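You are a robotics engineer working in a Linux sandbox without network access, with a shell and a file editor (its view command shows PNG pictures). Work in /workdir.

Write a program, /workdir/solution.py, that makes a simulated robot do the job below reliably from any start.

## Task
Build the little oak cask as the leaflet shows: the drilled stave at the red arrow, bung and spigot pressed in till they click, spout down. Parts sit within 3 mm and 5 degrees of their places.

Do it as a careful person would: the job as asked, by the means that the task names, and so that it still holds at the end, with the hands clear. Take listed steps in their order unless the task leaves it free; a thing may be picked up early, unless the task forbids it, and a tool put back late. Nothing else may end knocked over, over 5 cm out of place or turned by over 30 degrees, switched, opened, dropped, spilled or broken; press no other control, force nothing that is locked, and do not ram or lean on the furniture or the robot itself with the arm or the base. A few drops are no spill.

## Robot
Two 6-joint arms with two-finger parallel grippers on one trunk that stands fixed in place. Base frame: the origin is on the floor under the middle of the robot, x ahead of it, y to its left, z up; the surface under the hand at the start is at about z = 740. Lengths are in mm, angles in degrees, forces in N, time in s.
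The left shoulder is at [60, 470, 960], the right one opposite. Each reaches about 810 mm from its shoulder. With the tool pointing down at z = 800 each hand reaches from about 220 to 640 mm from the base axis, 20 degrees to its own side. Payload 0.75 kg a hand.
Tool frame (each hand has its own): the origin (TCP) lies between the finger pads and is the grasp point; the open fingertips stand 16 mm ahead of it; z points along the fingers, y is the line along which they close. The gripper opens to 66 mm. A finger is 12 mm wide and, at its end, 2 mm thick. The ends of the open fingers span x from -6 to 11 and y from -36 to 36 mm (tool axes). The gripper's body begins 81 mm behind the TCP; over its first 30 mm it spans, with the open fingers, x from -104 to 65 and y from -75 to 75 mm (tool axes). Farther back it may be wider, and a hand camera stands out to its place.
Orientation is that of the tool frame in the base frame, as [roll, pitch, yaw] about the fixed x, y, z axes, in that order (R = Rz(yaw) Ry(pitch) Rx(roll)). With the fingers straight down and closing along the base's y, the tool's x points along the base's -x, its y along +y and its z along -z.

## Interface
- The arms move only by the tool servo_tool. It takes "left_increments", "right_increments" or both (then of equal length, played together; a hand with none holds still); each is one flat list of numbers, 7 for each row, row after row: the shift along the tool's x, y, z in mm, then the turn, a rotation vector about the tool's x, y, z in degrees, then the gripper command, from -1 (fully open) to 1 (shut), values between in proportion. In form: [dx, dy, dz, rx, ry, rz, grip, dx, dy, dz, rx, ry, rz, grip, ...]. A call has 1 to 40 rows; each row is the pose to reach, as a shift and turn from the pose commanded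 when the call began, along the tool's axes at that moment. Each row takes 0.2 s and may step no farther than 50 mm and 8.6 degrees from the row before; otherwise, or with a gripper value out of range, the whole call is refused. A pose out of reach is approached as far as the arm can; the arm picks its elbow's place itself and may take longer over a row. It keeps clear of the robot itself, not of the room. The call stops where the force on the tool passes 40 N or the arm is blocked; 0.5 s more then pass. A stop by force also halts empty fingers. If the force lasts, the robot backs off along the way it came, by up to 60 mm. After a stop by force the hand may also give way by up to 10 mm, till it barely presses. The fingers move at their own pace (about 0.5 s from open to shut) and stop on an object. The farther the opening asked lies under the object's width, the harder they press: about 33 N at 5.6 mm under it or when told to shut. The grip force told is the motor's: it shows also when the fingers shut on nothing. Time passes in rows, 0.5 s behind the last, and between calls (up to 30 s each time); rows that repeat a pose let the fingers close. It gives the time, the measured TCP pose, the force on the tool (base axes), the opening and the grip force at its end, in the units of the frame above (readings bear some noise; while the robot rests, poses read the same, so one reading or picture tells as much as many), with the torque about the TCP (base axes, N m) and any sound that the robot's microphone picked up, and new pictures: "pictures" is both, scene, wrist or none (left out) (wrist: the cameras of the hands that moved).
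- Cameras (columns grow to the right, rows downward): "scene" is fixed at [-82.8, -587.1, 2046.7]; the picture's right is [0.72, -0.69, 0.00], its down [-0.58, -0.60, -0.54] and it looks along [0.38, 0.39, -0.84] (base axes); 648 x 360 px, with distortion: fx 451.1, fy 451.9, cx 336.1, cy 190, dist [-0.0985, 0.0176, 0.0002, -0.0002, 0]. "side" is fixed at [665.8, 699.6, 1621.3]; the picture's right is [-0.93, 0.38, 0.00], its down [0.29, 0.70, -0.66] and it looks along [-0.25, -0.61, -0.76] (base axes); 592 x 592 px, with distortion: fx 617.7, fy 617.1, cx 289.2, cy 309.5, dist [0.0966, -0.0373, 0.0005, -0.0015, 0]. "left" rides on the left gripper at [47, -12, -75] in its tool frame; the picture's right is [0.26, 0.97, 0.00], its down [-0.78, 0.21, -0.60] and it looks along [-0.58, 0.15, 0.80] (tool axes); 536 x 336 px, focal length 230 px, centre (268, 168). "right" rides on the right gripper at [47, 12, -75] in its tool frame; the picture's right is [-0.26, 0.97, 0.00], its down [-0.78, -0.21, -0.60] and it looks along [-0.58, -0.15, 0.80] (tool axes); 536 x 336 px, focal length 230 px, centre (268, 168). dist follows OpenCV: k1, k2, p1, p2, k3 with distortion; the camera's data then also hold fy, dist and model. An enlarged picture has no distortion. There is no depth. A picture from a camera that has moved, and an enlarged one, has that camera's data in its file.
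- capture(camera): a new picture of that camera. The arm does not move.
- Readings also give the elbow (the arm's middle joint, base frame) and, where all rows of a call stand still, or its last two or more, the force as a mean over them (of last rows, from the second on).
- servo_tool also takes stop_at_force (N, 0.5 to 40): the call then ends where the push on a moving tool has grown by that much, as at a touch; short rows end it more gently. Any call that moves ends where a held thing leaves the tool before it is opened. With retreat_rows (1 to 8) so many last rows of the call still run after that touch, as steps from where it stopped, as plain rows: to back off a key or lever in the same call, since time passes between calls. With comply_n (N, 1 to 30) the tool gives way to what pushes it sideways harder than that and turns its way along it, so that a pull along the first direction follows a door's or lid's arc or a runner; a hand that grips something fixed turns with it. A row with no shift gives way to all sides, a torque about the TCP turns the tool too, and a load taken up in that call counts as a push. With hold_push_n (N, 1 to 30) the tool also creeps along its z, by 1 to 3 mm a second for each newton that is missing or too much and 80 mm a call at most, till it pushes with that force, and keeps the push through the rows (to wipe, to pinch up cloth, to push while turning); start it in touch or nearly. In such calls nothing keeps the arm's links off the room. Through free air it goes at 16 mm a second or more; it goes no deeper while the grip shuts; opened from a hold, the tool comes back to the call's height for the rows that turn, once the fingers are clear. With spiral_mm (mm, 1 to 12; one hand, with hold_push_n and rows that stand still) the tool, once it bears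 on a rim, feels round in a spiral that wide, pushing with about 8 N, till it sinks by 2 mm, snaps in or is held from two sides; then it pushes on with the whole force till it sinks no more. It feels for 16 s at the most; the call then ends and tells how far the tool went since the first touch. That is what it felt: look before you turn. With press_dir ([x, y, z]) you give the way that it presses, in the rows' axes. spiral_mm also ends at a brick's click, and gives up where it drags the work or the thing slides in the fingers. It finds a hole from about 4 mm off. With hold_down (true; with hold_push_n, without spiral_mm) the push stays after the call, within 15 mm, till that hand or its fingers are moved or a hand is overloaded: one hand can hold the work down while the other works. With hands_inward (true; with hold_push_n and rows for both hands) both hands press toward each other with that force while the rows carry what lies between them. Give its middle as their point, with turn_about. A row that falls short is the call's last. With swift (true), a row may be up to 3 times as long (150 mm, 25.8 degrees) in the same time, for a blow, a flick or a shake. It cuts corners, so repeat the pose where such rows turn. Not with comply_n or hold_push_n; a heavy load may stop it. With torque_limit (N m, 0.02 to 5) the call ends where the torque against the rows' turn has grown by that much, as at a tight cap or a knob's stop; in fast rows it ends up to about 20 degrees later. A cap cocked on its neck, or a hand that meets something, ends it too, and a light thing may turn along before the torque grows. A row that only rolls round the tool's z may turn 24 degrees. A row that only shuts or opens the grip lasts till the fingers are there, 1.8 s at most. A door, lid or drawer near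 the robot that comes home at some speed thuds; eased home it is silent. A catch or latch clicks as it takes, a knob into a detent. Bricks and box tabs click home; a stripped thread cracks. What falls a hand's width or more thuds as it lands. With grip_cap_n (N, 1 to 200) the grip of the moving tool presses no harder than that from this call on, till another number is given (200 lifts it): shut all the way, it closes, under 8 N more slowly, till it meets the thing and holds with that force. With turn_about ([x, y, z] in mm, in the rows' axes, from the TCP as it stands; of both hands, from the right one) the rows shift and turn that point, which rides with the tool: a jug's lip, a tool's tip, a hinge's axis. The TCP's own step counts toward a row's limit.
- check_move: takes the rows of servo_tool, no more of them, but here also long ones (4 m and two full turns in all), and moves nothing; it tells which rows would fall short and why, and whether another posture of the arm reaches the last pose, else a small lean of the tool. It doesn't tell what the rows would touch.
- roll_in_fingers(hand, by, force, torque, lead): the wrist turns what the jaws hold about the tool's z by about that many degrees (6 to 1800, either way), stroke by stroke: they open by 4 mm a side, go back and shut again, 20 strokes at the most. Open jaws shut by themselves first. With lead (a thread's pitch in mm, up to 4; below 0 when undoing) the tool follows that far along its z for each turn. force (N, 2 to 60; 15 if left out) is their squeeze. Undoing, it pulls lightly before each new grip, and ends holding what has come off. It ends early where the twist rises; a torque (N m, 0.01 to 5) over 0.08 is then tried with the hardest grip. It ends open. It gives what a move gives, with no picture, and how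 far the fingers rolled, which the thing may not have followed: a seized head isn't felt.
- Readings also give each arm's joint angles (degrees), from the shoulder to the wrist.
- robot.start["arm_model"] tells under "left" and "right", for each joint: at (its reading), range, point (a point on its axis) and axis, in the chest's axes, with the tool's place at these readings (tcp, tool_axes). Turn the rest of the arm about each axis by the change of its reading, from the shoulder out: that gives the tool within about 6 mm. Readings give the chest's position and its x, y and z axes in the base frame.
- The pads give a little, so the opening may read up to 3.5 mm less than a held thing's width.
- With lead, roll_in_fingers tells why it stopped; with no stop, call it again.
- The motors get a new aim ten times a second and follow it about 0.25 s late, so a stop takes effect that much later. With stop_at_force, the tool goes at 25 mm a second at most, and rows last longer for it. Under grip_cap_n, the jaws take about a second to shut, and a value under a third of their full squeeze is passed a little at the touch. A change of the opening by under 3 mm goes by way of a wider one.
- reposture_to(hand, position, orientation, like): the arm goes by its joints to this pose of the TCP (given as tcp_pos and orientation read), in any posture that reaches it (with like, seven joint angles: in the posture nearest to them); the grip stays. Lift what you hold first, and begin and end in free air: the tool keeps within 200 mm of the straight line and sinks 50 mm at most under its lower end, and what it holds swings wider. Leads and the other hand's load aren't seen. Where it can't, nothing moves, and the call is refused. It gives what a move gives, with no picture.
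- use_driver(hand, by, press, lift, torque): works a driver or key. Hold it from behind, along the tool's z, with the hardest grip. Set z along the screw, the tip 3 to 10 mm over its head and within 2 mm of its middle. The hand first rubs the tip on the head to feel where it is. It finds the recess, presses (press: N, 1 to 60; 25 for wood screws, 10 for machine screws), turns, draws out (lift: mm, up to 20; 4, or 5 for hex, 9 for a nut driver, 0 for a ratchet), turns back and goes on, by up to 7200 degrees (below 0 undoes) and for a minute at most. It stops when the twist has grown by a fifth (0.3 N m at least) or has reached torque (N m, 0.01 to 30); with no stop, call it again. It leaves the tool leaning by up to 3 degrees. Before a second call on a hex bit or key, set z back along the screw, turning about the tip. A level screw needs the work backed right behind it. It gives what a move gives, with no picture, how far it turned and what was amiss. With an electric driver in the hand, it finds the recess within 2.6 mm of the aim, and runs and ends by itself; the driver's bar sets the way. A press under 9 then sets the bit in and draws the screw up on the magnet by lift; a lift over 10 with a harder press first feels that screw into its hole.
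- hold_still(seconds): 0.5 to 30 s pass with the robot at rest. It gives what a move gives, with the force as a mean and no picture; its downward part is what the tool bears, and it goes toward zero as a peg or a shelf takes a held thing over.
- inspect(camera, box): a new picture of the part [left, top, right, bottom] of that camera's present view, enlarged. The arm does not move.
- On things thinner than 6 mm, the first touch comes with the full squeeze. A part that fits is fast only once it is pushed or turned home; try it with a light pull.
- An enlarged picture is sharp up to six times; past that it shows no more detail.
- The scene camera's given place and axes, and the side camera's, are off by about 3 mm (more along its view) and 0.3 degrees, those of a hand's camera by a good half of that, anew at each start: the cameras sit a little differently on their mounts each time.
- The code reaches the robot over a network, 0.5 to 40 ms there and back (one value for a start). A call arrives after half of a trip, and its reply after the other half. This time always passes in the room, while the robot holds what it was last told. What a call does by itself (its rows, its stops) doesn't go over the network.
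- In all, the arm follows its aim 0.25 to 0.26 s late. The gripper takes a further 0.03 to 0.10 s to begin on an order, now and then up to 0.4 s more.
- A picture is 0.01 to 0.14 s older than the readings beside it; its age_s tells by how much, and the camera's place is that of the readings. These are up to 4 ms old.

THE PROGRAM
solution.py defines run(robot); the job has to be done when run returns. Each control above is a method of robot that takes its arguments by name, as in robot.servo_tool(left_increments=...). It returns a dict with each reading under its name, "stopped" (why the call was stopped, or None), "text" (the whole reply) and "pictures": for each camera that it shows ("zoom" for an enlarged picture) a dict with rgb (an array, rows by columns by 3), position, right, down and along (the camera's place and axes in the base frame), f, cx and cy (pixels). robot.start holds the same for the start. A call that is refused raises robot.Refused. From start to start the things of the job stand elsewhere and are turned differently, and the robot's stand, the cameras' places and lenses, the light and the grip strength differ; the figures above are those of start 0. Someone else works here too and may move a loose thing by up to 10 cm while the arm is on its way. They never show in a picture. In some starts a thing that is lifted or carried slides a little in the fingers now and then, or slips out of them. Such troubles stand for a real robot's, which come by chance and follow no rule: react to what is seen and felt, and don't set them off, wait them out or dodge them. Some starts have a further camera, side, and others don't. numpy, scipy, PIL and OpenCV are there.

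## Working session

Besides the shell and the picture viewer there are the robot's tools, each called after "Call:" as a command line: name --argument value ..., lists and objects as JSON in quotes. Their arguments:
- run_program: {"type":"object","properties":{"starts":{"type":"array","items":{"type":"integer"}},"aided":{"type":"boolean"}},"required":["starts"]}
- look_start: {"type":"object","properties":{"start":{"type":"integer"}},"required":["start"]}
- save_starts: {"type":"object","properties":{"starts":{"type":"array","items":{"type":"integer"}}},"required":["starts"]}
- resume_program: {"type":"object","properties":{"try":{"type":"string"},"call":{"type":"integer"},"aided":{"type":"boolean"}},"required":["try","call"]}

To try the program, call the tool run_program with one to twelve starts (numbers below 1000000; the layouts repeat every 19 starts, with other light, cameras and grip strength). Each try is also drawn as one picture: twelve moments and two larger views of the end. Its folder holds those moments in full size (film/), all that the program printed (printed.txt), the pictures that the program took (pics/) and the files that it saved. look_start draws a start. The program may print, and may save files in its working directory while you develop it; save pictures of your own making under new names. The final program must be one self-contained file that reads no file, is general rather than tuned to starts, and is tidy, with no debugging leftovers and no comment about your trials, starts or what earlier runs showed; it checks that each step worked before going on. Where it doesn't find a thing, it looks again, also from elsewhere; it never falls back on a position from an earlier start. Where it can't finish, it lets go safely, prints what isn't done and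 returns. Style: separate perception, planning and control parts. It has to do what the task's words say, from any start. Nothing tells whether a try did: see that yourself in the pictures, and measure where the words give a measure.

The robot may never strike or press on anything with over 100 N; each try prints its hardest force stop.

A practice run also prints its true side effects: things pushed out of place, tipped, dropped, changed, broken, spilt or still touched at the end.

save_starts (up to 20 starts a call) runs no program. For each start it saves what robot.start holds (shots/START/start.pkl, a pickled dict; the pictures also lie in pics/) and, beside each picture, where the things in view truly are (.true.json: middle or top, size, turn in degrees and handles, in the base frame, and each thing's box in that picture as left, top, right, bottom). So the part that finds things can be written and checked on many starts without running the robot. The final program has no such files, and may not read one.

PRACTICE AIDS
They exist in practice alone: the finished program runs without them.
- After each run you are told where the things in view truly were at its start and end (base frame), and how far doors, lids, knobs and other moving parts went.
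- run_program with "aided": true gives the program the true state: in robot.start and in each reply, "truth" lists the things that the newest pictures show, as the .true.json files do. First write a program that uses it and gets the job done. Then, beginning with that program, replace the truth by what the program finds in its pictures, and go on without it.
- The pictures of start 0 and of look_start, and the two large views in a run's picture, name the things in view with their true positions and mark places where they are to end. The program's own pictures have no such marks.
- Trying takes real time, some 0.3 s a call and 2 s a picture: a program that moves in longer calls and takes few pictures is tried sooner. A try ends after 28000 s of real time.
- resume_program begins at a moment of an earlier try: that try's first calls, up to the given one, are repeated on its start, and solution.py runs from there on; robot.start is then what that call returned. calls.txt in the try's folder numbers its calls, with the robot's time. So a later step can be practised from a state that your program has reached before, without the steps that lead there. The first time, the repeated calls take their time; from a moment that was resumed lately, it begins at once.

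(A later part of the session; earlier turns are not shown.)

```bash
cd /workdir && cat src/k_job.py
```

```text
# ======================================================================================
# The job, in the leaflet's order.
# ======================================================================================

STAVE_ORDER = (TAP_SLOT, 0, 36, -36, 72, -72, 108, -108, 144, -144)
MOST_MOVES, MOST_SETBACKS = 40, 12
AWKWARD = 3.0


def cask_seats(kit):
    """The seats of the parts that stand in the base, and of those that go on after them."""
    top = pose(BASE_TOP * Z)
    standing = [Seat("stick", kit, top @ pose(-15 * Z), -Z, 0 * Z, 15)]
    standing += [Seat("tap stave" if slot == TAP_SLOT else "stave", kit, top @ turn(slot * Z) @ pose(SLOT_RADIUS * X),
                      -Z, -TENON_LENGTH * Z, TENON_LENGTH, (0, 4, 7), (0, 5, 10), 14 * X * (k > 1))
                 for k, slot in enumerate(STAVE_ORDER)]
    later = []
    for name, (_, _, ledge) in zip(HOOPS, STAVE_STEPS):
        drop = STAVE_HEIGHT - ledge - 0.7
        later.append(Seat(name, kit, top @ pose((ledge + 0.7) * Z), -Z, 0 * Z, drop, tuple(drop - np.array([14, 11, 8, 6, 4.5])),
                          tuple(np.linspace(0, drop, round(drop / 7) + 1)), has_play=True))
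    lid = Seat("lid", kit, top @ pose(STAVE_HEIGHT * Z), -Z, -8 * Z, 8, has_play=True)
    bung = Seat("bung", kit, pose(23 * Z), -Z, -15 * Z, 15, perches=(0, 5, 10), on=lid, needs_click=True)
    spigot = Seat("spigot", kit, standing[1].goal @ pose(TAP_HOLE) @ turn(180 * Z), X, 13 * X, 13,
                  perches=(0, 4, 8), needs_click=True)
    return standing, [*later, lid, bung, spigot]


class Job:
    def __init__(self, robot):
        self.robot, self.world = robot, World(robot.start)
        self.planner = Planner(self.world)
        self.grips = GripPlanner(self.planner)
        self.touches = TouchPlanner(self.grips)
        self.mover = Mover(robot, self.planner)
        self.eyes = Eyes(self.mover)
        self.scout, self.hands = Scout(self.eyes), Hands(self.eyes)
        self.stages = cask_seats(self.world.kit)
        self.seats = [seat for stage in self.stages for seat in stage]
        self.tally, self.shunned = Counter(), []

    def last_grips(self, thing, seat):
        """The grips that can seat a part; after setbacks their costs are stirred, so that others get their turn."""
        stir = 0.4 * min(self.tally["setbacks"], 5)
        return [replace(grip, cost=grip.cost + stir * self.planner.random.random())
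                for grip in self.grips.ways_to_seat(thing, seat)]

    def choose(self, loose, lasts):
        """The part to take next: the highest free one, unless it is awkward to grip or has given trouble."""
        rated = {}
        for pinned, thing in sorted(((self.grips.is_pinned(thing), thing) for thing in loose),
                                    key=lambda entry: (entry[0], -entry[1].centre[2])):
            costs = [grip.cost for grip in self.grips.ways_to_take(thing, lasts, self.shunned)]
            rated[thing] = min([*costs, 6]) + 6 * pinned + 3 * self.tally[thing]
            if rated[thing] < 1.3:
                break
        return min(rated, key=rated.get)

    def loose_parts(self, name):
        """The loose parts of a name; those that aren't known are looked for first."""
        def known():
            return [thing for thing in self.world.named(name) if not thing.seated]

        if name == "tap stave" and not known():
            self.scout.find_tap_stave()
        if not known():
            self.scout.seek(name)
        elif name == "stave" and self.scout.lacking(name) and len(known()) % 3 == 0:
            self.scout.take_stock(USUAL_ZONES[name], [name], 6)
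        if not known():
            raise Setback(f"no {name} is to be seen")
        return known()

    def fetch(self, seat):
        """Take up a part for a seat; one that is stuck in the seat comes first, and one that is home stays."""
        loose = self.loose_parts(seat.name)
        loose = [thing for thing in loose if norm(thing.centre - apply(seat.at(0), thing.shape.centre)) < 30] or loose
        if seat.is_home(loose[0].pose):
            seat.thing = loose[0]
            return
        lasts = self.last_grips(loose[0], seat)
        if not lasts:
            raise Setback(f"no hand can reach the place of the {seat.name}")
        thing = self.choose(loose, lasts)
        self.check_on(thing)
        firsts = (self.grips.ways_to_take(thing, lasts, self.shunned)
                  or self.grips.ways_to_take(thing, lasts, self.shunned, 20000))
        plan = self.grips.chain(thing, firsts, lasts)
        if not plan or plan[1].cost > AWKWARD + 0.5 * self.tally["shoves"]:
            touch = self.touches.shove(thing, 1.0 if plan else 0.3 - self.tally[thing])
            if touch:
                self.tally["shoves"] += 1
                self.hands.shove(thing, touch)
                return self.check_on(thing, 2)
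        if not plan:
            self.tally[thing] += 1
            raise Setback(f"the {thing.name} can be neither gripped nor pushed")
        self.shunned.append(thing.pose @ plan[1].pose)
        self.tally["passes"] = 0
        self.hands.take(thing, plan[1])

    def check_on(self, thing, count=1):
        """Make sure of where a loose part lies; with a further view if it seems to have moved."""
        before = thing.pose
        self.world.loosen(thing, doubt(1.5, 1.5))
        studies = self.eyes.studies(thing, hand_near(thing.centre), spots_on(thing))
        views = first_finds(studies, 1)
        if views and (count > 1 or self.tally["setbacks"] or np.any(np.array(gap(before, thing.pose)) > (5, 6))):
            count = 2
            views += first_finds(studies, 1)
        if len(views) < count:
            raise Lost(thing)
        self.eyes.check_ends(thing, views)
        if norm(thing.centre - apply(before, thing.shape.centre)) > 5 and not self.grips.is_borne(thing):
            raise Lost(thing)

    def deliver(self, thing, seat):
        """Seat a held part, or else pass it to a better grip, or else lay it down."""
        grip, passes = self.hands.grip_on(thing), self.tally["passes"]
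        placing = self.grips.placings(grip.hand, thing, [grip], seat, SLACKS[1 + (passes > 1)])[0]
        if placing and self.tally["insertions"] < 3:
            self.tally["insertions"] += 1
            if Insertion(self.eyes, thing, seat, placing).run():
                return
            self.tally["setbacks"] += 1
        self.tally["insertions"] = 0
        plan = self.grips.chain(thing, [grip], self.last_grips(thing, seat)) if passes < 5 else None
        if plan:
            self.tally["passes"] += 1
            return self.hands.pass_on(thing, *plan[2:])
        self.lay_down(thing)

    def lay_down(self, thing):
        tool = self.touches.resting_place(thing)
        if tool is None:
            raise Setback(f"no place to lay the {thing.name} down")
        self.hands.lay_down(thing, tool)

    def settle(self, seat):
        """Check a part that has been let go. If it isn't home, press on it; if that doesn't help, take it anew."""
        thing, presses = seat.thing, self.tally["presses"]
        if seat.has_clicked:
            self.world.put(thing, seat.at(0), doubt(1, 1))
            return self.world.count_as_seated(thing)
        self.eyes.examine(seat)
        lacks_click = seat.needs_click and presses < 3
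        if seat.is_home(thing.pose, min(0.3 * presses, 0.9)) and not lacks_click:
            if "stave" in thing.name:
                self.world.put(thing, seat.at(0), doubt(0.2, 0.2))
            return self.world.count_as_seated(thing)
        short = seat.miss(thing.pose)[0]
        if thing.name not in HOOPS and (presses % 4 == 3 or (short < 1 and not lacks_click)):
            seat.thing = None
        self.tally["presses"] += 1
        if seat.thing:
            points = pressing_points(thing, seat)
            shifts = np.tile(np.clip(short, 0, 8) * seat.inward, (len(points), 1))
            touch = self.touches.touch(thing, points, seat.inward, shifts)
            if not touch:
                raise Setback(f"no hand can press on the {thing.name}")
            forces = CLICKING_FORCES if seat.needs_click else SEATING_FORCES[:presses + 1]
            seat.has_clicked = self.hands.press(thing, touch, forces) and seat.needs_click

    def advance(self, seat):
        """Bring a seat's part one move nearer to it. Returns whether the seat is filled."""
        held = [thing for thing in self.world.things if thing.holder]
        self.planner.unseen_height = 50 if any(map(self.scout.lacking, KINDS)) else 12
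        if held:
            self.deliver(held[0], seat)
        elif seat.thing in self.world.things:
            self.settle(seat)
        else:
            self.fetch(seat)
        return seat.is_filled

    def recover(self, thing):
        """Find a part again that was lost sight of."""
        if thing.holder:
            self.world.loosen(thing, AFTER_A_CARRY)
            self.tally["doubts"] += 1
            if self.tally["doubts"] % 3 and self.eyes.find_in_hand(thing):
                return
            self.lay_down(thing)
        for seat in self.seats:
            if seat.thing is thing:
                seat.thing = None
        self.scout.seek_around(thing)

    def persist(self, move, *arguments):
        """Repeat a move, through setbacks, till it reports success. Returns whether it did."""
        self.tally, self.shunned, lost = Counter(), [], None
        for _ in range(MOST_MOVES):
            try:
                if lost:
                    thing, lost = lost, None
                    self.recover(thing)
                if move(*arguments):
                    return True
            except (Setback, self.robot.Refused) as setback:
                print(f"Setback: {setback}.")
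                lost = getattr(setback, "thing", None)
                self.tally["setbacks"] += 1
                if self.tally["setbacks"] > MOST_SETBACKS:
                    break
        return False

    def review(self, stage):
        """Look over the parts of a stage that can come loose, but for the stick, which the staves hide."""
        for seat in self.eyes.review([seat for seat in stage if seat.name != "stick" and not seat.has_clicked]):
            self.world.count_as_seated(seat.thing, False)
        return True

    def prepare(self):
        return self.persist(self.scout.get_bearings) and self.persist(self.scout.survey)

    def assemble(self):
        """Fill the seats in their order; after each stage, look it over and mend what has come loose."""
        def fill(stage):
            return all(seat.is_filled or self.persist(self.advance, seat) for seat in stage)

        return all(fill(stage) and self.persist(self.review, stage) and fill(stage) for stage in self.stages)

    def withdraw(self):
        """Lay down what is held, and bring both arms clear."""
        for thing in [thing for thing in self.world.things if thing.holder]:
            self.lay_down(thing)
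        for hand in HANDS:
            self.mover.park(hand)
        return True


def run(robot):
    job = Job(robot)
    if job.prepare():
        job.assemble()
    job.persist(job.withdraw)
    undone = [seat.name for seat in job.seats if not seat.is_filled]
    print("Not in place: " + ", ".join(undone) + "." if undone else "The cask is built.")
```

```bash
cd /workdir && cat src/j_skills.py
```

```text
# ======================================================================================
# Control: taking a part up, passing it on, seating it, pressing on it and laying it down.
# ======================================================================================

IN_A_NEW_GRIP = doubt([2.5, 1.2, 2.5], 4.5)
AFTER_A_CARRY = doubt([1.2, 0.4, 1.2], [1, 2, 1])
AFTER_A_TOUCH = doubt([0.3, 0.15, 0.3], [0.3, 0.6, 0.3])
SEATING_FORCES, CLICKING_FORCES = (5, 9, 13), (7, 12, 16, 20, 25, 31)
KEEPING_FORCE, MOST_FORCE = 1.0, 28
MOST_PECKS = 24


class Hands:
    def __init__(self, eyes):
        self.eyes, self.mover, self.world = eyes, eyes.mover, eyes.world

    def grip_on(self, thing):
        """The grip by which a part is held now."""
        hand = thing.holder
        return Grip(inv(thing.pose) @ self.world.tool(hand), self.world.opening[hand] + 1.5, hand=hand)

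    def _close_on(self, thing, grip):
        """Come to a grip from a stand-off, looking on the way, and shut the fingers."""
        hand, world, mover = grip.hand, self.world, self.mover

        def tool_at(distance):
            tool = thing.pose @ grip.pose
            return pose(distance * (-tool[:3, 2] if grip.way_out is None else grip.way_out)) @ tool

        if not thing.holder:
            mover.make_room(hand, tool_at(STAND_OFF), tool_at(0))
        mover.go_to(hand, tool_at(STAND_OFF), FULL_OPENING)
        planned = tool_at(0)
        world.loosen(thing, doubt(1.5, 1.5))
        if thing not in self.eyes.look(hand, [thing], sure=AS_EXPECTED)[1]:
            raise Lost(thing) if thing.holder else Setback(f"the {thing.name} isn't to be seen")
        if not thing.holder and np.any(np.array(gap(planned, tool_at(0))) > (5, 6)):
            raise Setback(f"the {thing.name} has shifted")
        mover.slide(hand, tool_at(22), opening=grip.opening)
        self.eyes.look(hand, [thing])
        if gap(tool_at(22), world.tool(hand))[0] > 2.5:
            mover.land(hand, tool_at(40), tool_at(22))
        mover.slide(hand, tool_at(0), pace=8, in_touch=True)
        width = mover.grip(hand, SHUT)
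        if not min(grip.width - 5, 5) < width < max(grip.width + 5, 42 * (grip.family < 0)):
            self._let_go_of(grip, tool_at(STAND_OFF))
            raise Lost(thing, "wasn't gripped as planned")

    def _let_go_of(self, grip, stand_off):
        self.mover.ease(grip.hand)
        self.mover.grip(grip.hand, max(grip.opening, self.world.opening[grip.hand] + 6))
        self.mover.back_off(grip.hand, (stand_off - self.world.tool(grip.hand))[:3, 3])

    def take(self, thing, grip):
        hand, world = grip.hand, self.world
        self._close_on(thing, grip)
        start = world.tool(hand)
        askew = np.abs(grip.pose[:3, 1]).max() < 0.999 and grip.family < 0
        world.put(thing, thing.pose, IN_A_NEW_GRIP + askew * doubt(2, 8), hand)
        self.mover.back_off(hand, 30 * Z)
        if (world.tool(hand) - start)[2, 3] < 20 and self.mover.force(hand) < 14:
            self.mover.back_off(hand, 32 * Z)
        if (world.tool(hand) - start)[2, 3] < 16:
            self.mover.slide(hand, start, pace=6, in_touch=True)
            world.put(thing, thing.pose, doubt(3, 3))
            self._let_go_of(grip, pose(STAND_OFF * grip.way_out) @ start)
            raise Lost(thing, "doesn't come up")
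        if not self.eyes.find_in_hand(thing):
            raise Lost(thing)

    def pass_on(self, thing, taker, meeting):
        """Give a part from the hand that holds it to the other."""
        giver, world, mover = thing.holder, self.world, self.mover
        tool = meeting @ inv(thing.pose) @ world.tool(giver)
        mover.make_room(giver, tool)
        mover.go_to(giver, tool)
        world.loosen(thing, AFTER_A_CARRY)
        if thing not in self.eyes.look(giver, [thing], sure=AS_EXPECTED)[1] and not self.eyes.find_in_hand(thing):
            raise Lost(thing)
        self._close_on(thing, replace(taker, opening=min(taker.width + 18, FULL_OPENING)))
        world.put(thing, thing.pose, IN_A_NEW_GRIP, taker.hand)
        mover.grip(giver, world.opening[giver] + 16)
        mover.back_off(giver, -STAND_OFF * world.tool(giver)[:3, 2])
        if thing in self.eyes.look(giver, [thing], sure=CLEARLY)[1]:
            self.eyes.look(taker.hand, [thing])
        elif not self.eyes.find_in_hand(thing):
            raise Lost(thing)

    def lay_down(self, thing, tool):
        """Lower a held part till the tool has this pose, and let it go."""
        hand, world, mover = thing.holder, self.world, self.mover
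        mover.make_room(hand, tool)
        mover.go_to(hand, pose(50 * Z) @ tool)
        mover.slide(hand, tool, pace=6, in_touch=True)
        mover.grip(hand, world.opening[hand] + 14)
        world.put(thing, thing.pose, doubt(4, 6))
        mover.back_off(hand, STAND_OFF * unit(Z / 2 - tool[:3, 2]))

    def _come_to_touch(self, thing, touch, short):
        """Bring shut fingertips so far short of a touch, looking on the way. Returns the tool's pose at the touch."""
        hand, mover, way = touch.hand, self.mover, thing.pose[:3, :3] @ touch.way

        def tool_at(distance, back=0.0):
            return pose(-distance * way) @ thing.pose @ touch.pose @ pose(-back * Z)

        mover.make_room(hand, tool_at(14, STAND_OFF), tool_at(0))
        mover.go_to(hand, tool_at(14, STAND_OFF), FULL_OPENING)
        self.eyes.look(hand, [thing])
        mover.grip(hand, SHUT)
        mover.slide(hand, tool_at(14))
        self.eyes.look(hand)
        mover.land(hand, tool_at(14), tool_at(short))
        return tool_at(0)

    def press(self, thing, touch, forces):
        """Press on a part harder and harder; once more after it has clicked. Returns whether it has."""
        hand, world, mover = touch.hand, self.world, self.mover
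        tool, clicks = self._come_to_touch(thing, touch, 3), mover.clicks
        point, (way, shift) = apply(thing.pose, touch.point), [touch.way, touch.shift] @ thing.pose[:3, :3].T
        mover.lean(hand, tool, point, forces[0] * way)
        for force in forces:
            is_last = mover.clicks > clicks
            if mover.force(hand) > MOST_FORCE or not mover.lean(hand, pose(shift) @ tool, point, force * way) or is_last:
                break
        mover.ease(hand)
        mover.back_off(hand, -14 * way)
        mover.back_off(hand, -STAND_OFF * world.tool(hand)[:3, 2])
        world.put(thing, pose(0.7 * shift) @ thing.pose, doubt(2, 2))
        return mover.clicks > clicks

    def shove(self, thing, touch):
        """Set the fingertips down beside a lying part and push it along, as far as it goes lightly."""
        hand, world, mover = touch.hand, self.world, self.mover
        tool, shift = self._come_to_touch(thing, touch, 0), thing.pose[:3, :3] @ touch.shift
        try:
            for goal in pose(np.outer([0.35, 0.7, 1], shift)) @ tool:
                mover.slide(hand, goal, pace=5, in_touch=True)
                if gap(goal, world.tool(hand))[0] > 9:
                    break
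        finally:
            gone = (world.tool(hand) - tool)[:3, 3] * [1, 1, 0]
            world.put(thing, shoved(thing, apply(thing.pose, touch.point), gone), doubt([8, 8, 3], [4, 4, 9]))
            mover.back_off(hand, 0.6 * STAND_OFF * unit(Z - 0.5 * tool[:3, 2]) - 5 * unit(shift))


class Insertion:
    """Brings a held part into its seat: by sight up to the mouth, and from there by touch."""

    def __init__(self, eyes, thing, seat, placing):
        self.eyes, self.mover, self.world, self.random = eyes, eyes.mover, eyes.world, eyes.planner.random
        self.thing, self.seat, self.placing, self.hand = thing, seat, placing, thing.holder
        self.hosts = [seat.host] if seat.on else []
        self.studies, self.clicks_before = iter(()), self.mover.clicks

    def run(self):
        """Returns whether the part went in and has been let go."""
        seat = self.seat
        self.line_up()
        if self.enter():
            if seat.has_play or (self.press_home() if seat.needs_click else self.ease_home()):
                self.let_go()
                return True
            self.mover.ease(self.hand)
            self.mover.back_off(self.hand, -(seat.engage + 6 - self.height()) * seat.inward)
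        self.mover.slide(self.hand, self.tool_at(seat.engage + 20, 1))
        return False

    @property
    def has_clicked(self):
        return self.seat.needs_click and self.mover.clicks > self.clicks_before

    def tool_at(self, height, aside=0.0):
        return self.seat.at(height, aside) @ self.placing.spin @ inv(self.thing.pose) @ self.world.tool(self.hand)

    @property
    def tip(self):
        return apply(self.thing.pose, self.seat.tip)

    @property
    def spots(self):
        return np.vstack([spots_on(self.thing, self.tip), spots_on(self.thing, most=6)])

    def watch(self):
        """Measure the part; if no camera finds it, allow that it has slid; if doubt is left, look from elsewhere."""
        thing, seat = self.thing, self.seat
        seen = self.eyes.watch(thing, seat, self.spots, self.hosts)
        if not seen:
            self.world.loosen(thing, AFTER_A_CARRY)
            seen = self.eyes.watch(thing, seat, self.spots, self.hosts)
        is_sure = seen and self.world.doubt_between(thing, seat.tip, seat.host) < 1.2 + 0.8 * seat.has_play
        return is_sure or bool(first_finds(self.studies, 1)) or seen

    def height(self):
        """How far the part is short of its seat; a wide part, at its hindmost side."""
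        short, _, slant = self.seat.miss(self.thing.pose)
        return short + self.seat.has_play * 50 * np.sin(np.radians(slant))

    def height_after_touch(self):
        self.world.jog(self.hand)
        self.world.loosen(self.thing, AFTER_A_TOUCH)
        self.watch()
        return self.height()

    def line_up(self):
        """Hold the part before its seat, and measure it there with the other hand's camera."""
        thing, seat, hand, world = self.thing, self.seat, self.hand, self.world
        start, end = self.tool_at(seat.engage + 20, 1), self.tool_at(self.placing.short)
        later = (self.tool_at(seat.engage + 13), end, pose(STAND_OFF * self.placing.way_out) @ end)
        self.mover.make_room(hand, start, *later)
        self.mover.go_to(hand, start)
        world.loosen(thing, AFTER_A_CARRY)
        avoid = [body.grown(ARM_MARGIN / 2) for tool in later
                 for body in arm_bodies(hand, *world.reach(hand, world.posture(hand, tool)), self.placing.opening)]
        at_mouth = apply(seat.at(seat.engage + 4) @ self.placing.spin @ inv(thing.pose), spots_on(thing, self.tip, 25, 8))
        self.studies = self.eyes.studies(thing, OTHER[hand], np.vstack([self.spots, at_mouth]), self.hosts, avoid)
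        views = first_finds(self.studies, 2)
        if not views and not self.watch():
            raise Lost(thing)
        if self.eyes.check_ends(thing, views):
            raise Setback(f"the {thing.name} is the other way round")
        if np.any(np.array(gap(start, self.tool_at(seat.engage + 20, 1))) > (9, 6)):
            raise Setback(f"the {thing.name} has slid in the fingers")

    def stray(self, attempt):
        """Where to aim beside the hole: against the way that a blocked tip skids, and more at random each time."""
        inward = self.seat.inward
        skid = self.mover.give(self.hand, self.tip, -inward) @ self.mover.slopes(self.hand, self.tip)
        skid = (skid - inward * (skid @ inward)) / abs(skid @ inward)
        dither = np.cross(inward, self.random.normal(size=3)) * min(0.12 * attempt, 1.1)
        return 0 * X if self.seat.has_play and attempt < 6 else dither - skid / max(norm(skid), 0.7)

    def hover(self, stray):
        """Come to rest just before the mouth, near enough to its line."""
        engage = self.seat.engage
        for _ in range(4):
            self.mover.land(self.hand, self.tool_at(engage + 13, 0.15), pose(stray) @ self.tool_at(engage + 3.5))
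            if not self.watch():
                raise Lost(self.thing)
            if self.seat.miss(pose(-stray) @ self.thing.pose)[1] < 2:
                return

    def enter(self):
        """Peck at the hole till the part is in; one that has play must be centred as well. Returns whether it is."""
        seat, hand, mover = self.seat, self.hand, self.mover
        bottom = self.placing.short or -1.5
        depth = bottom if seat.has_play else max(seat.engage - 6, bottom)
        inside, blocked = seat.engage - min(3, (seat.engage - depth) / 3), 0
        for attempt in range(MOST_PECKS):
            stray = self.stray(attempt)
            self.hover(stray)
            mover.slide(hand, pose(stray) @ self.tool_at(depth), pace=3, in_touch=True)
            reached = seat.miss(self.thing.pose)[0]
            if reached < seat.engage - 1:
                if not seat.has_play:
                    mover.lean(hand, self.tool_at(depth), self.tip, 3 * seat.inward)
                is_in = self.has_clicked or self.height_after_touch() < inside
                if is_in and (not seat.has_play or seat.miss(self.thing.pose)[1] < 1.3 + attempt / 5):
                    return True
            mover.slide(hand, self.tool_at(seat.engage + 6), pace=6, in_touch=True)
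            self.world.loosen(self.thing, AFTER_A_TOUCH)
            blocked += reached > seat.engage + 2
            if blocked > 4:
                break
            if attempt % 4 == 3:
                next(self.studies, None)
        return False

    def is_in_line(self):
        """Whether the tip is where the hole would keep it."""
        short, aside, _ = self.seat.miss(self.thing.pose)
        return -4 < short < self.seat.engage - 2 and aside < 4

    def lean(self, force):
        """Push the part toward the place where it is let go. Returns whether more force may be tried."""
        has_run = self.mover.lean(self.hand, self.tool_at(self.placing.short), self.tip, force * self.seat.inward)
        if not self.has_clicked:
            self.height_after_touch()
        return has_run and (self.has_clicked or self.is_in_line()) and self.mover.force(self.hand) < MOST_FORCE

    def ease_home(self):
        """Lean on a loose part only while it sinks. Returns whether it would drop home if it were let go."""
        for force in (0, *SEATING_FORCES[:2])[not self.placing.short:]:
            before = self.height()
            if before < self.placing.short + 1.5 or not self.lean(force) or (force and self.height() > before - 0.7):
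                break
        return self.height() < 4 or self.is_in_line()

    def press_home(self):
        """Lean harder and harder till the part clicks, and once more. Returns whether it would stay if let go."""
        for force in CLICKING_FORCES:
            is_last = self.has_clicked
            if not self.lean(force) or is_last:
                break
        return self.has_clicked or (self.is_in_line() and self.height() < self.seat.engage / 2)

    def let_go(self):
        """Open the hand and draw it back. A part that has clicked is pressed a little till it is free."""
        hand, seat, world, mover = self.hand, self.seat, self.world, self.mover
        if self.has_clicked:
            mover.lean(hand, world.tool(hand), self.tip, KEEPING_FORCE * seat.inward)
        elif not seat.has_play:
            mover.ease(hand)
        mover.grip(hand, self.placing.opening)
        world.put(self.thing, seat.at(0) @ self.placing.spin, doubt(2, 2))
        seat.thing = self.thing
        mover.back_off(hand, STAND_OFF * self.placing.way_out)
        seat.has_clicked = self.has_clicked
```

```bash
cd /workdir && cat src/i_eyes.py
```

```text
# ======================================================================================
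# Looking: choosing pictures, and keeping the world up to date with them.
# ======================================================================================

# Zones of the table, as their corners in the kit's frame.
LEFT_ZONE, RIGHT_ZONE = np.array([[-235, 70], [235, 530]]), np.array([[-215, -440], [150, -80]])
HOLDER_ZONE, MIDDLE_ZONE = np.array([[-240, 110], [-100, 250]]), np.array([[-240, -140], [190, 140]])
REST_ZONE = np.array([[-200, -55], [-95, 55]])
WIDE_ZONES = (MIDDLE_ZONE, np.array([[-240, 0], [280, 600]]), np.array([[-240, -560], [280, 0]]))
USUAL_ZONES = {"stave": LEFT_ZONE, "tap stave": LEFT_ZONE, "stick": HOLDER_ZONE, "bung": HOLDER_ZONE,
               "spigot": REST_ZONE, "lid": RIGHT_ZONE, **dict.fromkeys(HOOPS, RIGHT_ZONE)}
HOMES = {"stick": pose(STICK_HOLDER), "bung": pose([-160, 187.1, -17.8]), "spigot": pose(SPIGOT_REST)}
LEAST_SCORES = {"stick": 20, "bung": 12, "spigot": 15, "lid": 40, **dict.fromkeys(HOOPS, 40)}
# The least score, share and lead of a fit that is believed.
AS_EXPECTED, CLEARLY, BEYOND_DOUBT = (2.0, 0.45, 0.0), (8.0, 0.45, 1.5), (12.0, 0.5, 2.0)
# How far from a part, and how steeply from above, a hand's camera looks at it.
CLOSE_UP = (170, 280), (10, 85)


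def within(zone, point):
    return ((point[:2] > zone[0]) & (point[:2] < zone[1])).all()


def spots_on(thing, centre=None, reach=60, most=24):
    """Some edge points of a thing: all over it, or near a point."""
    points = apply(thing.pose, thing.shape.points)
    if centre is not None:
        away = norm(points - centre)
        points = points[away < max(reach, away.min() + 15)]
    return points[::len(points) // most + 1]


def hand_near(point):
    return "left" if point[1] > 0 else "right"


def first_finds(studies, count):
    """The first so many views that showed a thing, allowing for two that didn't."""
    return list(itertools.islice(filter(None, itertools.islice(studies, count + 2)), count))


class Eyes:
    def __init__(self, mover):
        self.mover, self.planner, self.world = mover, mover.planner, mover.world
        self.fixed = [name for name in FIXED_CAMERAS if name in self.world.mounts]

    def look(self, camera, things=(), around=None, **search):
        """Take a picture and measure the kit and these things. Returns the view and all that was found."""
        view = self.mover.picture(camera, around)
        found = [self.world.kit] if self.world.measure(camera, view, self.world.kit, enough=(30, 0.52)) else []
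        return view, found + [thing for thing in things if self.world.measure(camera, view, thing, **search)]

    def look_closely(self, camera, things, spots, **search):
        """The same with an enlarged picture of the spots; no picture is taken if the camera can't show them."""
        outlook = self.mover.outlook(camera)
        shown = spots[outlook.shows(spots, self.world.things)]
        if len(shown) < 3 or (camera in HANDS and norm(shown - outlook.eye).min() > 400):
            return None, []
        return self.look(camera, things, np.vstack([shown, ball(shown.mean(0), 55)]), **search)

    def find_near(self, camera, view, thing, leeway):
        """Seek a thing in a view, farther from its supposed place than its doubt allows."""
        self.world.loosen(thing, leeway)
        fit = self.world.measure(camera, view, thing, BEYOND_DOUBT, samples=5000)
        if not fit:
            self.world.loosen(thing, -leeway)
        return fit

    def _move_to_see(self, hand, spots, known, distances, elevations, avoid):
        world, planner = self.world, self.planner
        opening = world.opening[hand] if world.held_by(hand) else FULL_OPENING
        scenery = [thing for thing in world.things if thing.holder != hand] + world.arm(OTHER[hand])
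        for _ in range(4):
            found = planner.viewpoint(hand, spots, known, scenery, planner.surroundings(hand) + list(avoid),
                                      distances, elevations, opening)
            route = planner.route(hand, found[0], opening) if found and found[1] > 0 else None
            if route is not None:
                self.mover.travel(hand, route, None if world.held_by(hand) else opening)
                return True
        return False

    def tour(self, hand, spots, distances, elevations, avoid=()):
        """Bring a hand's camera to one viewpoint after another, each adding most to what is known of the spots."""
        known = np.tile(0.1 * np.eye(3), (len(spots), 1, 1))
        while self._move_to_see(hand, spots, known, distances, elevations, avoid):
            outlook = self.mover.outlook(hand)
            known += bearing_information(outlook.eye, spots) * outlook.shows(spots, self.world.things)[:, None, None]
            yield

    def studies(self, thing, hand, spots, hosts=(), avoid=()):
        """Measure a thing from ever new viewpoints; yields each view in the kit's frame, or None if it isn't found."""
        leeway = doubt(4, 5)
        for _ in self.tour(hand, spots, *CLOSE_UP, avoid):
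            whole, found = self.look(hand, [thing], sure=CLEARLY)
            if thing not in found and self.find_near(hand, whole, thing, leeway):
                found.append(thing)
            close, also = self.look_closely(hand, [*hosts, thing], spots, sure=AS_EXPECTED if thing in found else CLEARLY)
            if thing in found + also:
                yield (close or whole).seen_from(self.world.kit.pose)
            else:
                leeway = doubt(8, 12)
                yield None

    def watch(self, thing, seat, spots, hosts=()):
        """Measure a held part in one camera after another, till its tip's place is well known.

        Returns whether any camera found it.
        """
        seen = False
        for camera in (OTHER[thing.holder], *reversed(self.fixed), thing.holder):
            seen |= thing in self.look_closely(camera, [*hosts, thing], spots)[1]
            if seen and self.world.doubt_between(thing, seat.tip, seat.host) < 0.4:
                break
        return seen

    def find_in_hand(self, thing):
        """Measure how a part sits in the hand; if need be, hold it up in the middle. Returns whether it was found."""
        hand = thing.holder

        def is_found():
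            return (thing in self.look(hand, [thing], sure=CLEARLY, samples=5000)[1]
                    or bool(first_finds(self.studies(thing, OTHER[hand], spots_on(thing)), 1)))

        if is_found():
            return True
        self.mover.park(OTHER[hand])
        self.mover.go(hand, SHOWING[hand])
        return is_found()

    def others_on_kit(self, thing):
        back = inv(self.world.kit.pose)
        return [other.moved(back) for other in self.world.things if other is not thing]

    def check_ends(self, thing, views):
        """Turn a part over or end for end if the views, in the kit's frame, show it so. Returns whether they do."""
        world, shape, others, fits = self.world, thing.shape, self.others_on_kit(thing), []
        if shape not in LOOK_ALIKES or not views:
            return False
        for at in world.on_kit(thing.pose) @ LOOK_ALIKES[shape]:
            fit = locate(views, Body("", shape, at), doubt(3, 3), others, 2, 400)
            fits.append(replace(fit, score=fit.score + shade_score(views, Body("", shape, fit.pose), others)))
        best = max(fits, key=lambda fit: fit.score)
        if best.score < 1.05 * fits[0].score + 4:
            return False
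        world.put(thing, world.kit.pose @ best.pose, doubt(2, 2), thing.holder)
        return True

    def _views_at_hand(self, spots, cameras):
        looks = [self.look_closely(camera, (), spots) for camera in cameras]
        return [view.seen_from(self.world.kit.pose) for view, found in looks if found]

    def _views_around(self, spots, count):
        return [view for hand in HANDS for _ in itertools.islice(self.tour(hand, spots, (200, 300), (10, 70)), count)
                for view in self._views_at_hand(spots, [hand])]

    def _fit_in_seat(self, seat, views):
        """The best pose, in the kit's frame, for a part that is in its seat or caught on its way there."""
        others, shape = self.others_on_kit(seat.thing), seat.thing.shape
        lever = self.world.on_kit(seat.at(0))[:3, :3] @ (shape.centre - seat.tip)
        spread = doubt([1.5, 1.5, 3], [3, 3, 1]) if seat.has_play else hinged(doubt(1.8, 3), lever)
        fits = []
        for height in seat.perches:
            fits.append(locate(views, Body("", shape, self.world.on_kit(seat.at(height))), spread, others, 2, 600))
            if fits[0].share > 0.6 and fits[0].score > 45:
                break
        return max(fits, key=lambda fit: fit.score)

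    def examine(self, seat):
        """Measure the part that has been let go at a seat; with more views unless it is plainly home."""
        thing, world = seat.thing, self.world
        spots = np.vstack([spots_on(Body("", thing.shape, seat.at(height))) for height in (0, seat.perches[-1])])
        views = self._views_at_hand(spots, (*HANDS, *self.fixed))
        fit = self._fit_in_seat(seat, views)
        if len(views) < 2 or fit.share < 0.5 or not seat.is_home(world.kit.pose @ fit.pose):
            fit = self._fit_in_seat(seat, views + self._views_around(spots, 1))
        if fit.share < 0.35:
            raise Lost(thing)
        world.put(thing, world.kit.pose @ fit.pose, fit.spread + doubt(0.3, 0.3))

    def review(self, seats):
        """Those of the filled seats whose parts now seem to be out of place."""
        spots = np.vstack([spots_on(seat.thing, most=8) for seat in seats])
        views = self._views_around(spots, 2) + self._views_at_hand(spots, self.fixed)
        fits = [self._fit_in_seat(seat, views) for seat in seats]
        return [seat for seat, fit in zip(seats, fits)
                if fit.in_sight > 40 and (fit.share < 0.35 or not seat.is_home(self.world.kit.pose @ fit.pose, 0.8))]


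class Scout:
    """Finds the kit and the parts whose places aren't known."""

    def __init__(self, eyes):
        self.eyes, self.mover, self.planner, self.world = eyes, eyes.mover, eyes.planner, eyes.world
        self.searches = Counter()

    def get_bearings(self):
        """Find the kit and the leaflet, and learn how each arm differs from its readings."""
        world, mover = self.world, self.mover
        for hand in HANDS:
            world.measure_fingers(hand, mover.picture(hand))
            mover.regain_aim(hand)
            mover.follow(hand, REST[hand])
        table = apply(IN_FRONT, box(-240, 330, -450, 450, TABLE_LEVEL, 10))
        views = [(camera, mover.picture(camera, table)) for camera in self.eyes.fixed]
        if not [1 for camera, view in views if world.measure(camera, view, world.kit, samples=8000)]:
            raise Setback("the kit isn't to be seen")
        if not world.named("leaflet"):
            leaflet = world.add("leaflet", LEAFLET, world.kit.pose @ pose([190, 0, TABLE_LEVEL]),
                                doubt([20, 35, 2], [0.3, 1.5, 9]))
            world.measure(*views[0], leaflet)
        base = spots_on(world.kit, world.kit.pose[:3, 3], 120)
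        for hand in HANDS:
            found = 0
            for _ in itertools.islice(self.eyes.tour(hand, base, (270, 360), (45, 85)), 5):
                view = mover.picture(hand)
                world.measure_fingers(hand, view)
                found += bool(world.measure(hand, view, world.kit, (30, 0.4, 5), samples=5000))
                if found == 2:
                    break
            mover.park(hand)
        return True

    def _gather_views(self, zone, count):
        """Views of a zone from several sides, in the kit's frame."""
        world, eyes = self.world, self.eyes
        hand = hand_near(apply(world.kit.pose, np.r_[zone.mean(0), 0]))
        self.mover.park(OTHER[hand])
        spots = np.stack(np.meshgrid(*np.linspace(*zone, 9).T), -1).reshape(-1, 2)
        spots = apply(world.kit.pose, np.c_[spots, floor_heights(spots) + 30])
        around, views = spots if np.ptp(zone, axis=0).max() < 200 else None, []
        for _ in itertools.islice(eyes.tour(hand, spots, (240, 380), (50, 88)), count + 2):
            view, found = eyes.look(hand, around=around)
            views += [view.seen_from(world.kit.pose)] if found else []
            if len(views) == count:
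                break
        self.mover.park(hand)
        return views + [eyes.look(camera, around=spots)[0].seen_from(world.kit.pose) for camera in eyes.fixed]

    def lacking(self, name):
        """How many parts of this name are nowhere in the world; the tap stave counts as a stave."""
        if "stave" in name:
            return 10 - len(self.world.named("stave") + self.world.named("tap stave"))
        return 1 - len(self.world.named(name))

    def _check_known(self, zone, views):
        """Correct or forget the loose parts in a zone. Returns all that is known, in the kit's frame."""
        world = self.world
        bodies = {thing: thing.moved(inv(world.kit.pose)) for thing in world.things}
        for thing, body in list(bodies.items()):
            if thing.name in KINDS and not thing.seated and within(zone, body.centre):
                fit = refine(views, body, doubt(2, 2), [other for other in bodies.values() if other is not body])
                if fit.share >= 0.42:
                    body.pose = fit.pose
                    world.put(thing, world.kit.pose @ fit.pose, fit.spread + doubt(1, 1))
                elif fit.in_sight > 20:
                    world.forget(thing)
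                    del bodies[thing]
        return bodies.values()

    def take_stock(self, zone, names, count, last_places=()):
        """Look over a zone: check the loose parts known there, and seek the lacking ones of these names."""
        world, views = self.world, self._gather_views(zone, count)
        search = Search(views, self._check_known(zone, views))

        def add(name, fit):
            thing = world.add(name, KINDS[name].shape, world.kit.pose @ fit.pose, fit.spread + doubt(1, 1))
            if name == "stave":
                thing.drilled = drilled_score(views, fit.pose, search.known)
            else:
                search.explain(Body(name, thing.shape, fit.pose))

        def near_last_places(shape):
            return [locate(views, Body("", shape, at), doubt(10, 10), search.known, samples=6000).pose for at in last_places]

        for name in [name for name in HOMES if name in names and self.lacking(name)]:
            fit = search.fit(KINDS[name].shape, HOMES[name])
            if fit.score > LEAST_SCORES[name] and fit.share > 0.5:
                add(name, fit)
        if any("stave" in name for name in names) and self.lacking("stave"):
            for fit in search.staves(self.lacking("stave"), near_last_places(STAVE)):
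                add("stave", fit)
        for name in [name for name in names if name in LEAST_SCORES and self.lacking(name)]:
            shape = KINDS[name].shape
            nearby = near_last_places(shape) + ([HOMES[name]] if name in HOMES else [])
            fits = [search.fit(shape, at) for at in (*nearby, *search.resting(shape, KINDS[name].rests, zone))]
            if name in HOOPS:
                fits = [fit for fit in fits if hoop_metal(views, Body(name, shape, fit.pose), search.known) == name]
            best = max(fits, key=lambda fit: fit.score, default=None)
            if best and best.score > LEAST_SCORES[name]:
                add(name, best)

    def survey(self):
        """The first look over the whole table."""
        self.take_stock(RIGHT_ZONE, ["lid", *HOOPS], 4)
        self.take_stock(LEFT_ZONE, ["stick", "stave"], 8)
        self.planner.unseen_height = 12
        self.take_stock(HOLDER_ZONE, ["stick", "bung"], 3)
        self.take_stock(REST_ZONE, ["spigot"], 2)
        return True

    def seek(self, name):
        """Look for a part where it usually is; when asked again, in one wider zone after another."""
        zones = (USUAL_ZONES[name], *WIDE_ZONES)
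        self.searches[name] += 1
        self.take_stock(zones[(self.searches[name] - 1) % len(zones)], [name], 6)

    def seek_around(self, thing):
        """Give up what was known of a part, and look for it around its last place."""
        at = self.world.on_kit(thing.pose)
        self.world.forget(thing)
        zone = np.clip(apply(at, thing.shape.centre)[:2] + [[-150], [150]], *WORK_SPACE[:, :2])
        self.take_stock(zone, [thing.name], 5, [at])

    def find_tap_stave(self):
        """Look closely at the staves, the likeliest first, till one shows the tap hole."""
        eyes = self.eyes
        for thing in sorted(self.world.named("stave"), key=lambda thing: -thing.drilled):
            views = first_finds(eyes.studies(thing, hand_near(thing.centre), spots_on(thing, apply(thing.pose, TAP_HOLE))), 2)
            eyes.check_ends(thing, views)
            thing.drilled = drilled_score(views, self.world.on_kit(thing.pose), [thing.moved(inv(self.world.kit.pose)),
                                                                                 *eyes.others_on_kit(thing)])
            if thing.drilled > 5:
                thing.name, thing.shape = "tap stave", TAP_STAVE
                return
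```

```bash
cd /workdir && cat src/h_control.py
```

```text
# ======================================================================================
# Control: moving the soft arms, working the grippers and taking pictures.
# ======================================================================================

FRICTION_LAG = np.array([0.26, 0.75, 0.42, 0.2, 0.17, 0.27])
JOINT_STIFFNESS = np.array([0.85, 2.6, 2.2, 1.1, 0.64, 0.15])  # N m per degree
LEAST_STEP = np.array([0.5, 0.7, 0.7, 0.55, 0.55, 0.6])
SHUT = 0.0


class Lag:
    """A Kalman filter, for each joint, of how far its aim has to lead it: for its load and for its friction."""

    def __init__(self):
        self.state = np.c_[np.zeros(6), FRICTION_LAG]
        self.spread = np.array([np.diag([0.3, 0.25 * size]) ** 2 for size in FRICTION_LAG])

    def lead(self, ways):
        return self.state[:, 0] + ways * self.state[:, 1]

    def learn(self, lead, steps):
        """Take in the lead that is left after these steps; only joints that ran at the end tell anything."""
        travel = min(np.abs(steps.sum(0)[:5]).max(), 40)
        self.spread[:, 0, 0] += 0.05 ** 2 + (travel * np.array([0.001, 0.012, 0.008, 0.012, 0.008, 0.003])) ** 2
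        slopes = np.c_[np.ones(6), np.sign(steps[-1])]
        along = (self.spread @ slopes[..., None])[..., 0]
        gain = along / (dot(slopes, along) + 0.17 ** 2)[:, None] * (np.abs(steps[-1]) > 0.4)[:, None]
        self.state += gain * np.clip(lead - dot(slopes, self.state), -1, 1)[:, None]
        self.spread -= gain[:, :, None] * along[:, None, :]


class Setback(Exception):
    """A step didn't work; the work can go on from a new look at things."""


class Lost(Setback):
    def __init__(self, thing, what="isn't where it was"):
        super().__init__(f"the {thing.name} {what}")
        self.thing = thing


class Driver:
    """Plays joint paths as servo rows, leading each joint by the lag that friction gives it."""

    def __init__(self, robot, world):
        self.robot, self.world, self.reply = robot, world, robot.start
        self.aim = dict(world.joints)
        self.lag = {hand: Lag() for hand in HANDS}
        self.opening = {hand: FULL_OPENING for hand in HANDS}
        self.aim_is_known = {hand: False for hand in HANDS}
        self.clicks = 0

    def _listen(self, reply):
        sounds = reply["text"].partition("heard:")[2].partition("\n")[0]
        self.clicks += sounds.count("snap") + sounds.count("click") - sounds.count("pop")
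        return reply

    def _take(self, reply):
        self.reply = self._listen(reply)
        self.world.read(reply)

    def _lose_aim(self, hand):
        self.aim[hand], self.aim_is_known[hand] = self.world.joints[hand], False

    def _check_hold(self):
        for thing in self.world.things:
            if thing.holder and self.opening[thing.holder] == SHUT and (
                    f"({thing.holder} hand): the held thing left" in (self.reply["stopped"] or "")
                    or (self.world.opening[thing.holder] < 3 and thing.name not in HOOPS)):
                self.world.put(thing, thing.pose, doubt(5, 5))
                raise Lost(thing, "has slipped out")

    def regain_aim(self, hand):
        """In free air, set the commanded pose to the present one, so that it is known again."""
        if not self.aim_is_known[hand]:
            joints = self.world.joints[hand]
            try:
                self._take(self.robot.reposture_to(hand=hand, position=list(self.reply[hand + "_tcp_pos"]),
                                                   orientation=list(self.reply[hand + "_orientation"])))
                self.aim[hand], self.aim_is_known[hand] = joints, True
            except self.robot.Refused:
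                pass

    def _play(self, hand, aims, most_lag=np.inf):
        """Send commanded postures as rows. Returns whether all of them ran, with no joint left far behind."""
        for part in np.array_split(aims, (len(aims) + 39) // 40):
            rows = inv(forward(hand, self.aim[hand])[0]) @ forward(hand, part)[0]
            grip = np.full(len(rows), 1 - 2 * self.opening[hand] / FULL_OPENING)
            increments = np.c_[rows[:, :3, 3], rotvec(rows), grip].ravel().tolist()
            self._take(self.robot.servo_tool(**{hand + "_increments": increments}))
            self.aim[hand] = part[-1]
            stopped = (self.reply["stopped"] or "commanded pose is now" in self.reply["text"]
                       or np.abs(part[-1] - self.world.joints[hand]).max() > most_lag)
            if stopped:
                self._lose_aim(hand)
            self._check_hold()
            if stopped:
                return False
        return True

    def _in_rows(self, hand, path, leads, pace):
        """The aims, row by row, for a path: before each leg the aim takes its lead, then it goes pace mm a row."""
        joints = self.world.joints[hand]
        stops = np.c_[np.repeat([joints, *path], 2, 0)[:-1], np.repeat([self.aim[hand] - joints, *leads], 2, 0)[1:]]
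        fine = np.vstack([stops[:1], *[np.linspace(a, b, 30)[1:] for a, b in zip(stops, stops[1:])]])
        tools = forward(hand, fine[:, :6])[0]
        mm, degrees = gap(tools[:-1], tools[1:])
        effort = np.max([mm / pace, degrees / min(7.2, pace / 3),
                         (np.abs(np.diff(fine, axis=0)) / np.repeat([11, 0.9], 6)).max(1)], 0)
        done = np.r_[0, np.cumsum(effort + 1e-9)]
        marks = np.linspace(0, done[-1], int(done[-1]) + 2)[1:]
        if pace > 6:
            marks = np.r_[marks[:-1], done[-1] - marks[0] * np.array([0.45, 0.15, 0])]
        rows = np.column_stack([np.interp(marks, done, column) for column in fine.T])
        return rows[:, :6] + rows[:, 6:]

    def follow(self, hand, path, pace=38.0, opening=None, in_touch=False):
        """Lead the readings through these postures. Returns whether the move ran to its end."""
        if opening is not None:
            self.opening[hand] = opening
        path, lag = np.atleast_2d(path), self.lag[hand]
        steps = np.diff(np.vstack([self.world.joints[hand], path]), axis=0)
        ways = np.clip(steps / np.minimum(0.15, 0.1 * np.abs(steps).max(1, keepdims=True) + 1e-6), -1, 1)
        finished = self._play(hand, self._in_rows(hand, path, lag.lead(ways), pace), np.inf if in_touch else 6)
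        if finished and not in_touch:
            lag.learn(self.aim[hand] - self.world.joints[hand], steps)
        return finished

    def grip(self, hand, opening):
        self.opening[hand] = min(opening, FULL_OPENING)
        self._play(hand, np.array([self.aim[hand]] * 3))
        return self.world.opening[hand]

    def force(self, hand):
        return norm(np.array(self.reply[hand + "_force"]))

    def _shift_aim(self, hand, aim, step):
        return self._play(hand, np.linspace(self.aim[hand], aim, int(np.abs(aim - self.aim[hand]).max() / step) + 3)[1:])

    def ease(self, hand):
        """Take the strain off an arm that has pressed on something."""
        self._shift_aim(hand, self.world.joints[hand] + self.lag[hand].lead(0), 1.2)

    def slopes(self, hand, point):
        """How a point that rides with the tool moves with each joint, in m per radian."""
        tools = self.world.reach(hand, self.world.joints[hand] + 0.01 * np.eye(6))[0]
        return np.degrees(apply(tools @ inv(self.world.tool(hand)), point) - point) / 10

    def give(self, hand, point, force):
        """How many degrees each joint gives under a force at a point that rides with the tool."""
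        return self.slopes(hand, point) @ force / JOINT_STIFFNESS

    def lean(self, hand, tool, point, force):
        """Aim beyond a pose by just as much as makes a point of the hand push with this force when it is there."""
        aim = self.world.posture(hand, tool) + self.give(hand, point, force)
        ways = np.clip((aim - self.world.joints[hand]) / 0.15, -1, 1)
        return self._shift_aim(hand, aim + self.lag[hand].lead(ways), 0.55)

    def outlook(self, camera):
        """A stand-in view that tells where things would appear in the camera's picture."""
        return self.world.view(camera, self.robot.start["pictures"][camera])

    def picture(self, camera, around=None):
        """A new view; with points to look around, an enlarged one of their surroundings."""
        if around is None:
            return self.world.view(camera, self._listen(self.robot.capture(camera=camera))["pictures"][camera])
        whole = self.outlook(camera)
        pixels = whole.project(around)
        low, high = pixels.min(0), pixels.max(0)
        half = whole.size / 2 * np.clip(((high - low + 8) / whole.size).max(), 1 / 6, 1)
        middle = np.clip((low + high) / 2, half, whole.size - half)
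        frame_box = np.r_[middle - half, middle + half].astype(int).tolist()
        return self.world.view(camera, self._listen(self.robot.inspect(camera=camera, box=frame_box))["pictures"]["zoom"])


class Mover(Driver):
    """Moves that keep clear of what the world knows."""

    def __init__(self, robot, planner):
        super().__init__(robot, planner.world)
        self.planner = planner

    def go(self, hand, joints, opening=None):
        """Travel to a posture; if need be, first get out of a tight spot and have the other arm make way."""
        widest = None if opening is None else max(opening, self.world.opening[hand])
        route = self.planner.route(hand, joints, widest)
        for make_way in (self._get_clear, self._send_other_home):
            if route is None and make_way(hand):
                route = self.planner.route(hand, joints, widest)
        if route is None:
            raise Setback(f"no way for the {hand} arm")
        self.travel(hand, route, opening)

    def _get_clear(self, hand):
        way = self.planner.way_out(hand)
        return way is not None and self.back_off(hand, way)

    def _send_other_home(self, hand):
        other = OTHER[hand]
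        route = None if self.world.held_by(other) else self.planner.route(other, REST[other])
        if route is not None:
            self.travel(other, route)
        return route is not None

    def travel(self, hand, route, opening=None):
        if not self.follow(hand, route, opening=opening):
            raise Setback(f"the {hand} arm was stopped on its way")
        if not self.aim_is_known[hand]:
            self.regain_aim(hand)
            self.follow(hand, route[-1])

    def go_to(self, hand, tool, opening=None):
        joints = self.world.posture(hand, tool)
        if room_to_move(joints) < -3:
            raise Setback(f"a pose is out of the {hand} arm's reach")
        self.go(hand, joints, opening)

    def park(self, hand):
        if np.abs(self.world.joints[hand] - REST[hand]).max() > 2:
            self.go(hand, REST[hand])

    def make_room(self, hand, *tools):
        """Park the other arm if it would be near this one at any of these poses."""
        joints = self.world.posture(hand, np.array(tools))
        if self.planner.arm_clearance(hand, joints, self.planner.other_arm(hand), FULL_OPENING).min() < FAR:
            self.park(OTHER[hand])

    def slide(self, hand, *tools, pace=12.0, **options):
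        """Lead the tool straight through these poses."""
        path = self.planner.line(hand, tools)
        if path is None:
            raise Setback(f"the {hand} arm can't follow a line")
        if not self.follow(hand, path, pace, **options):
            raise Setback(f"the {hand} hand was stopped")

    def back_off(self, hand, way):
        """Draw the hand away along a vector, as far as the arm can follow it."""
        for share in (1, 0.6, 0.3):
            path = self.planner.line(hand, [pose(share * way) @ self.world.tool(hand)])
            if path is not None:
                return self.follow(hand, path, 10, in_touch=True)
        return False

    def land(self, hand, start, tool):
        """Come to a pose from about a start, with every joint running: one that is to move just a little sticks."""
        world = self.world
        first, goal = world.posture(hand, np.array([start, tool]))
        ways = np.where(np.abs(goal - first) > 0.15, np.sign(goal - first), list(itertools.product((1, -1), repeat=6)))
        firsts = goal - ways * np.maximum(np.abs(goal - first), LEAST_STEP)
        points = np.vstack([FINGERTIPS, *[apply(inv(world.tool(hand)) @ thing.pose, thing.shape.corners)
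                                          for thing in world.held_by(hand)]])
        stray = norm(apply(world.reach(hand, firsts)[0], points) - apply(start, points)).max(1)
        if not self.follow(hand, [firsts[stray.argmin()], goal], 4.5):
            raise Setback(f"the {hand} hand was stopped")
```

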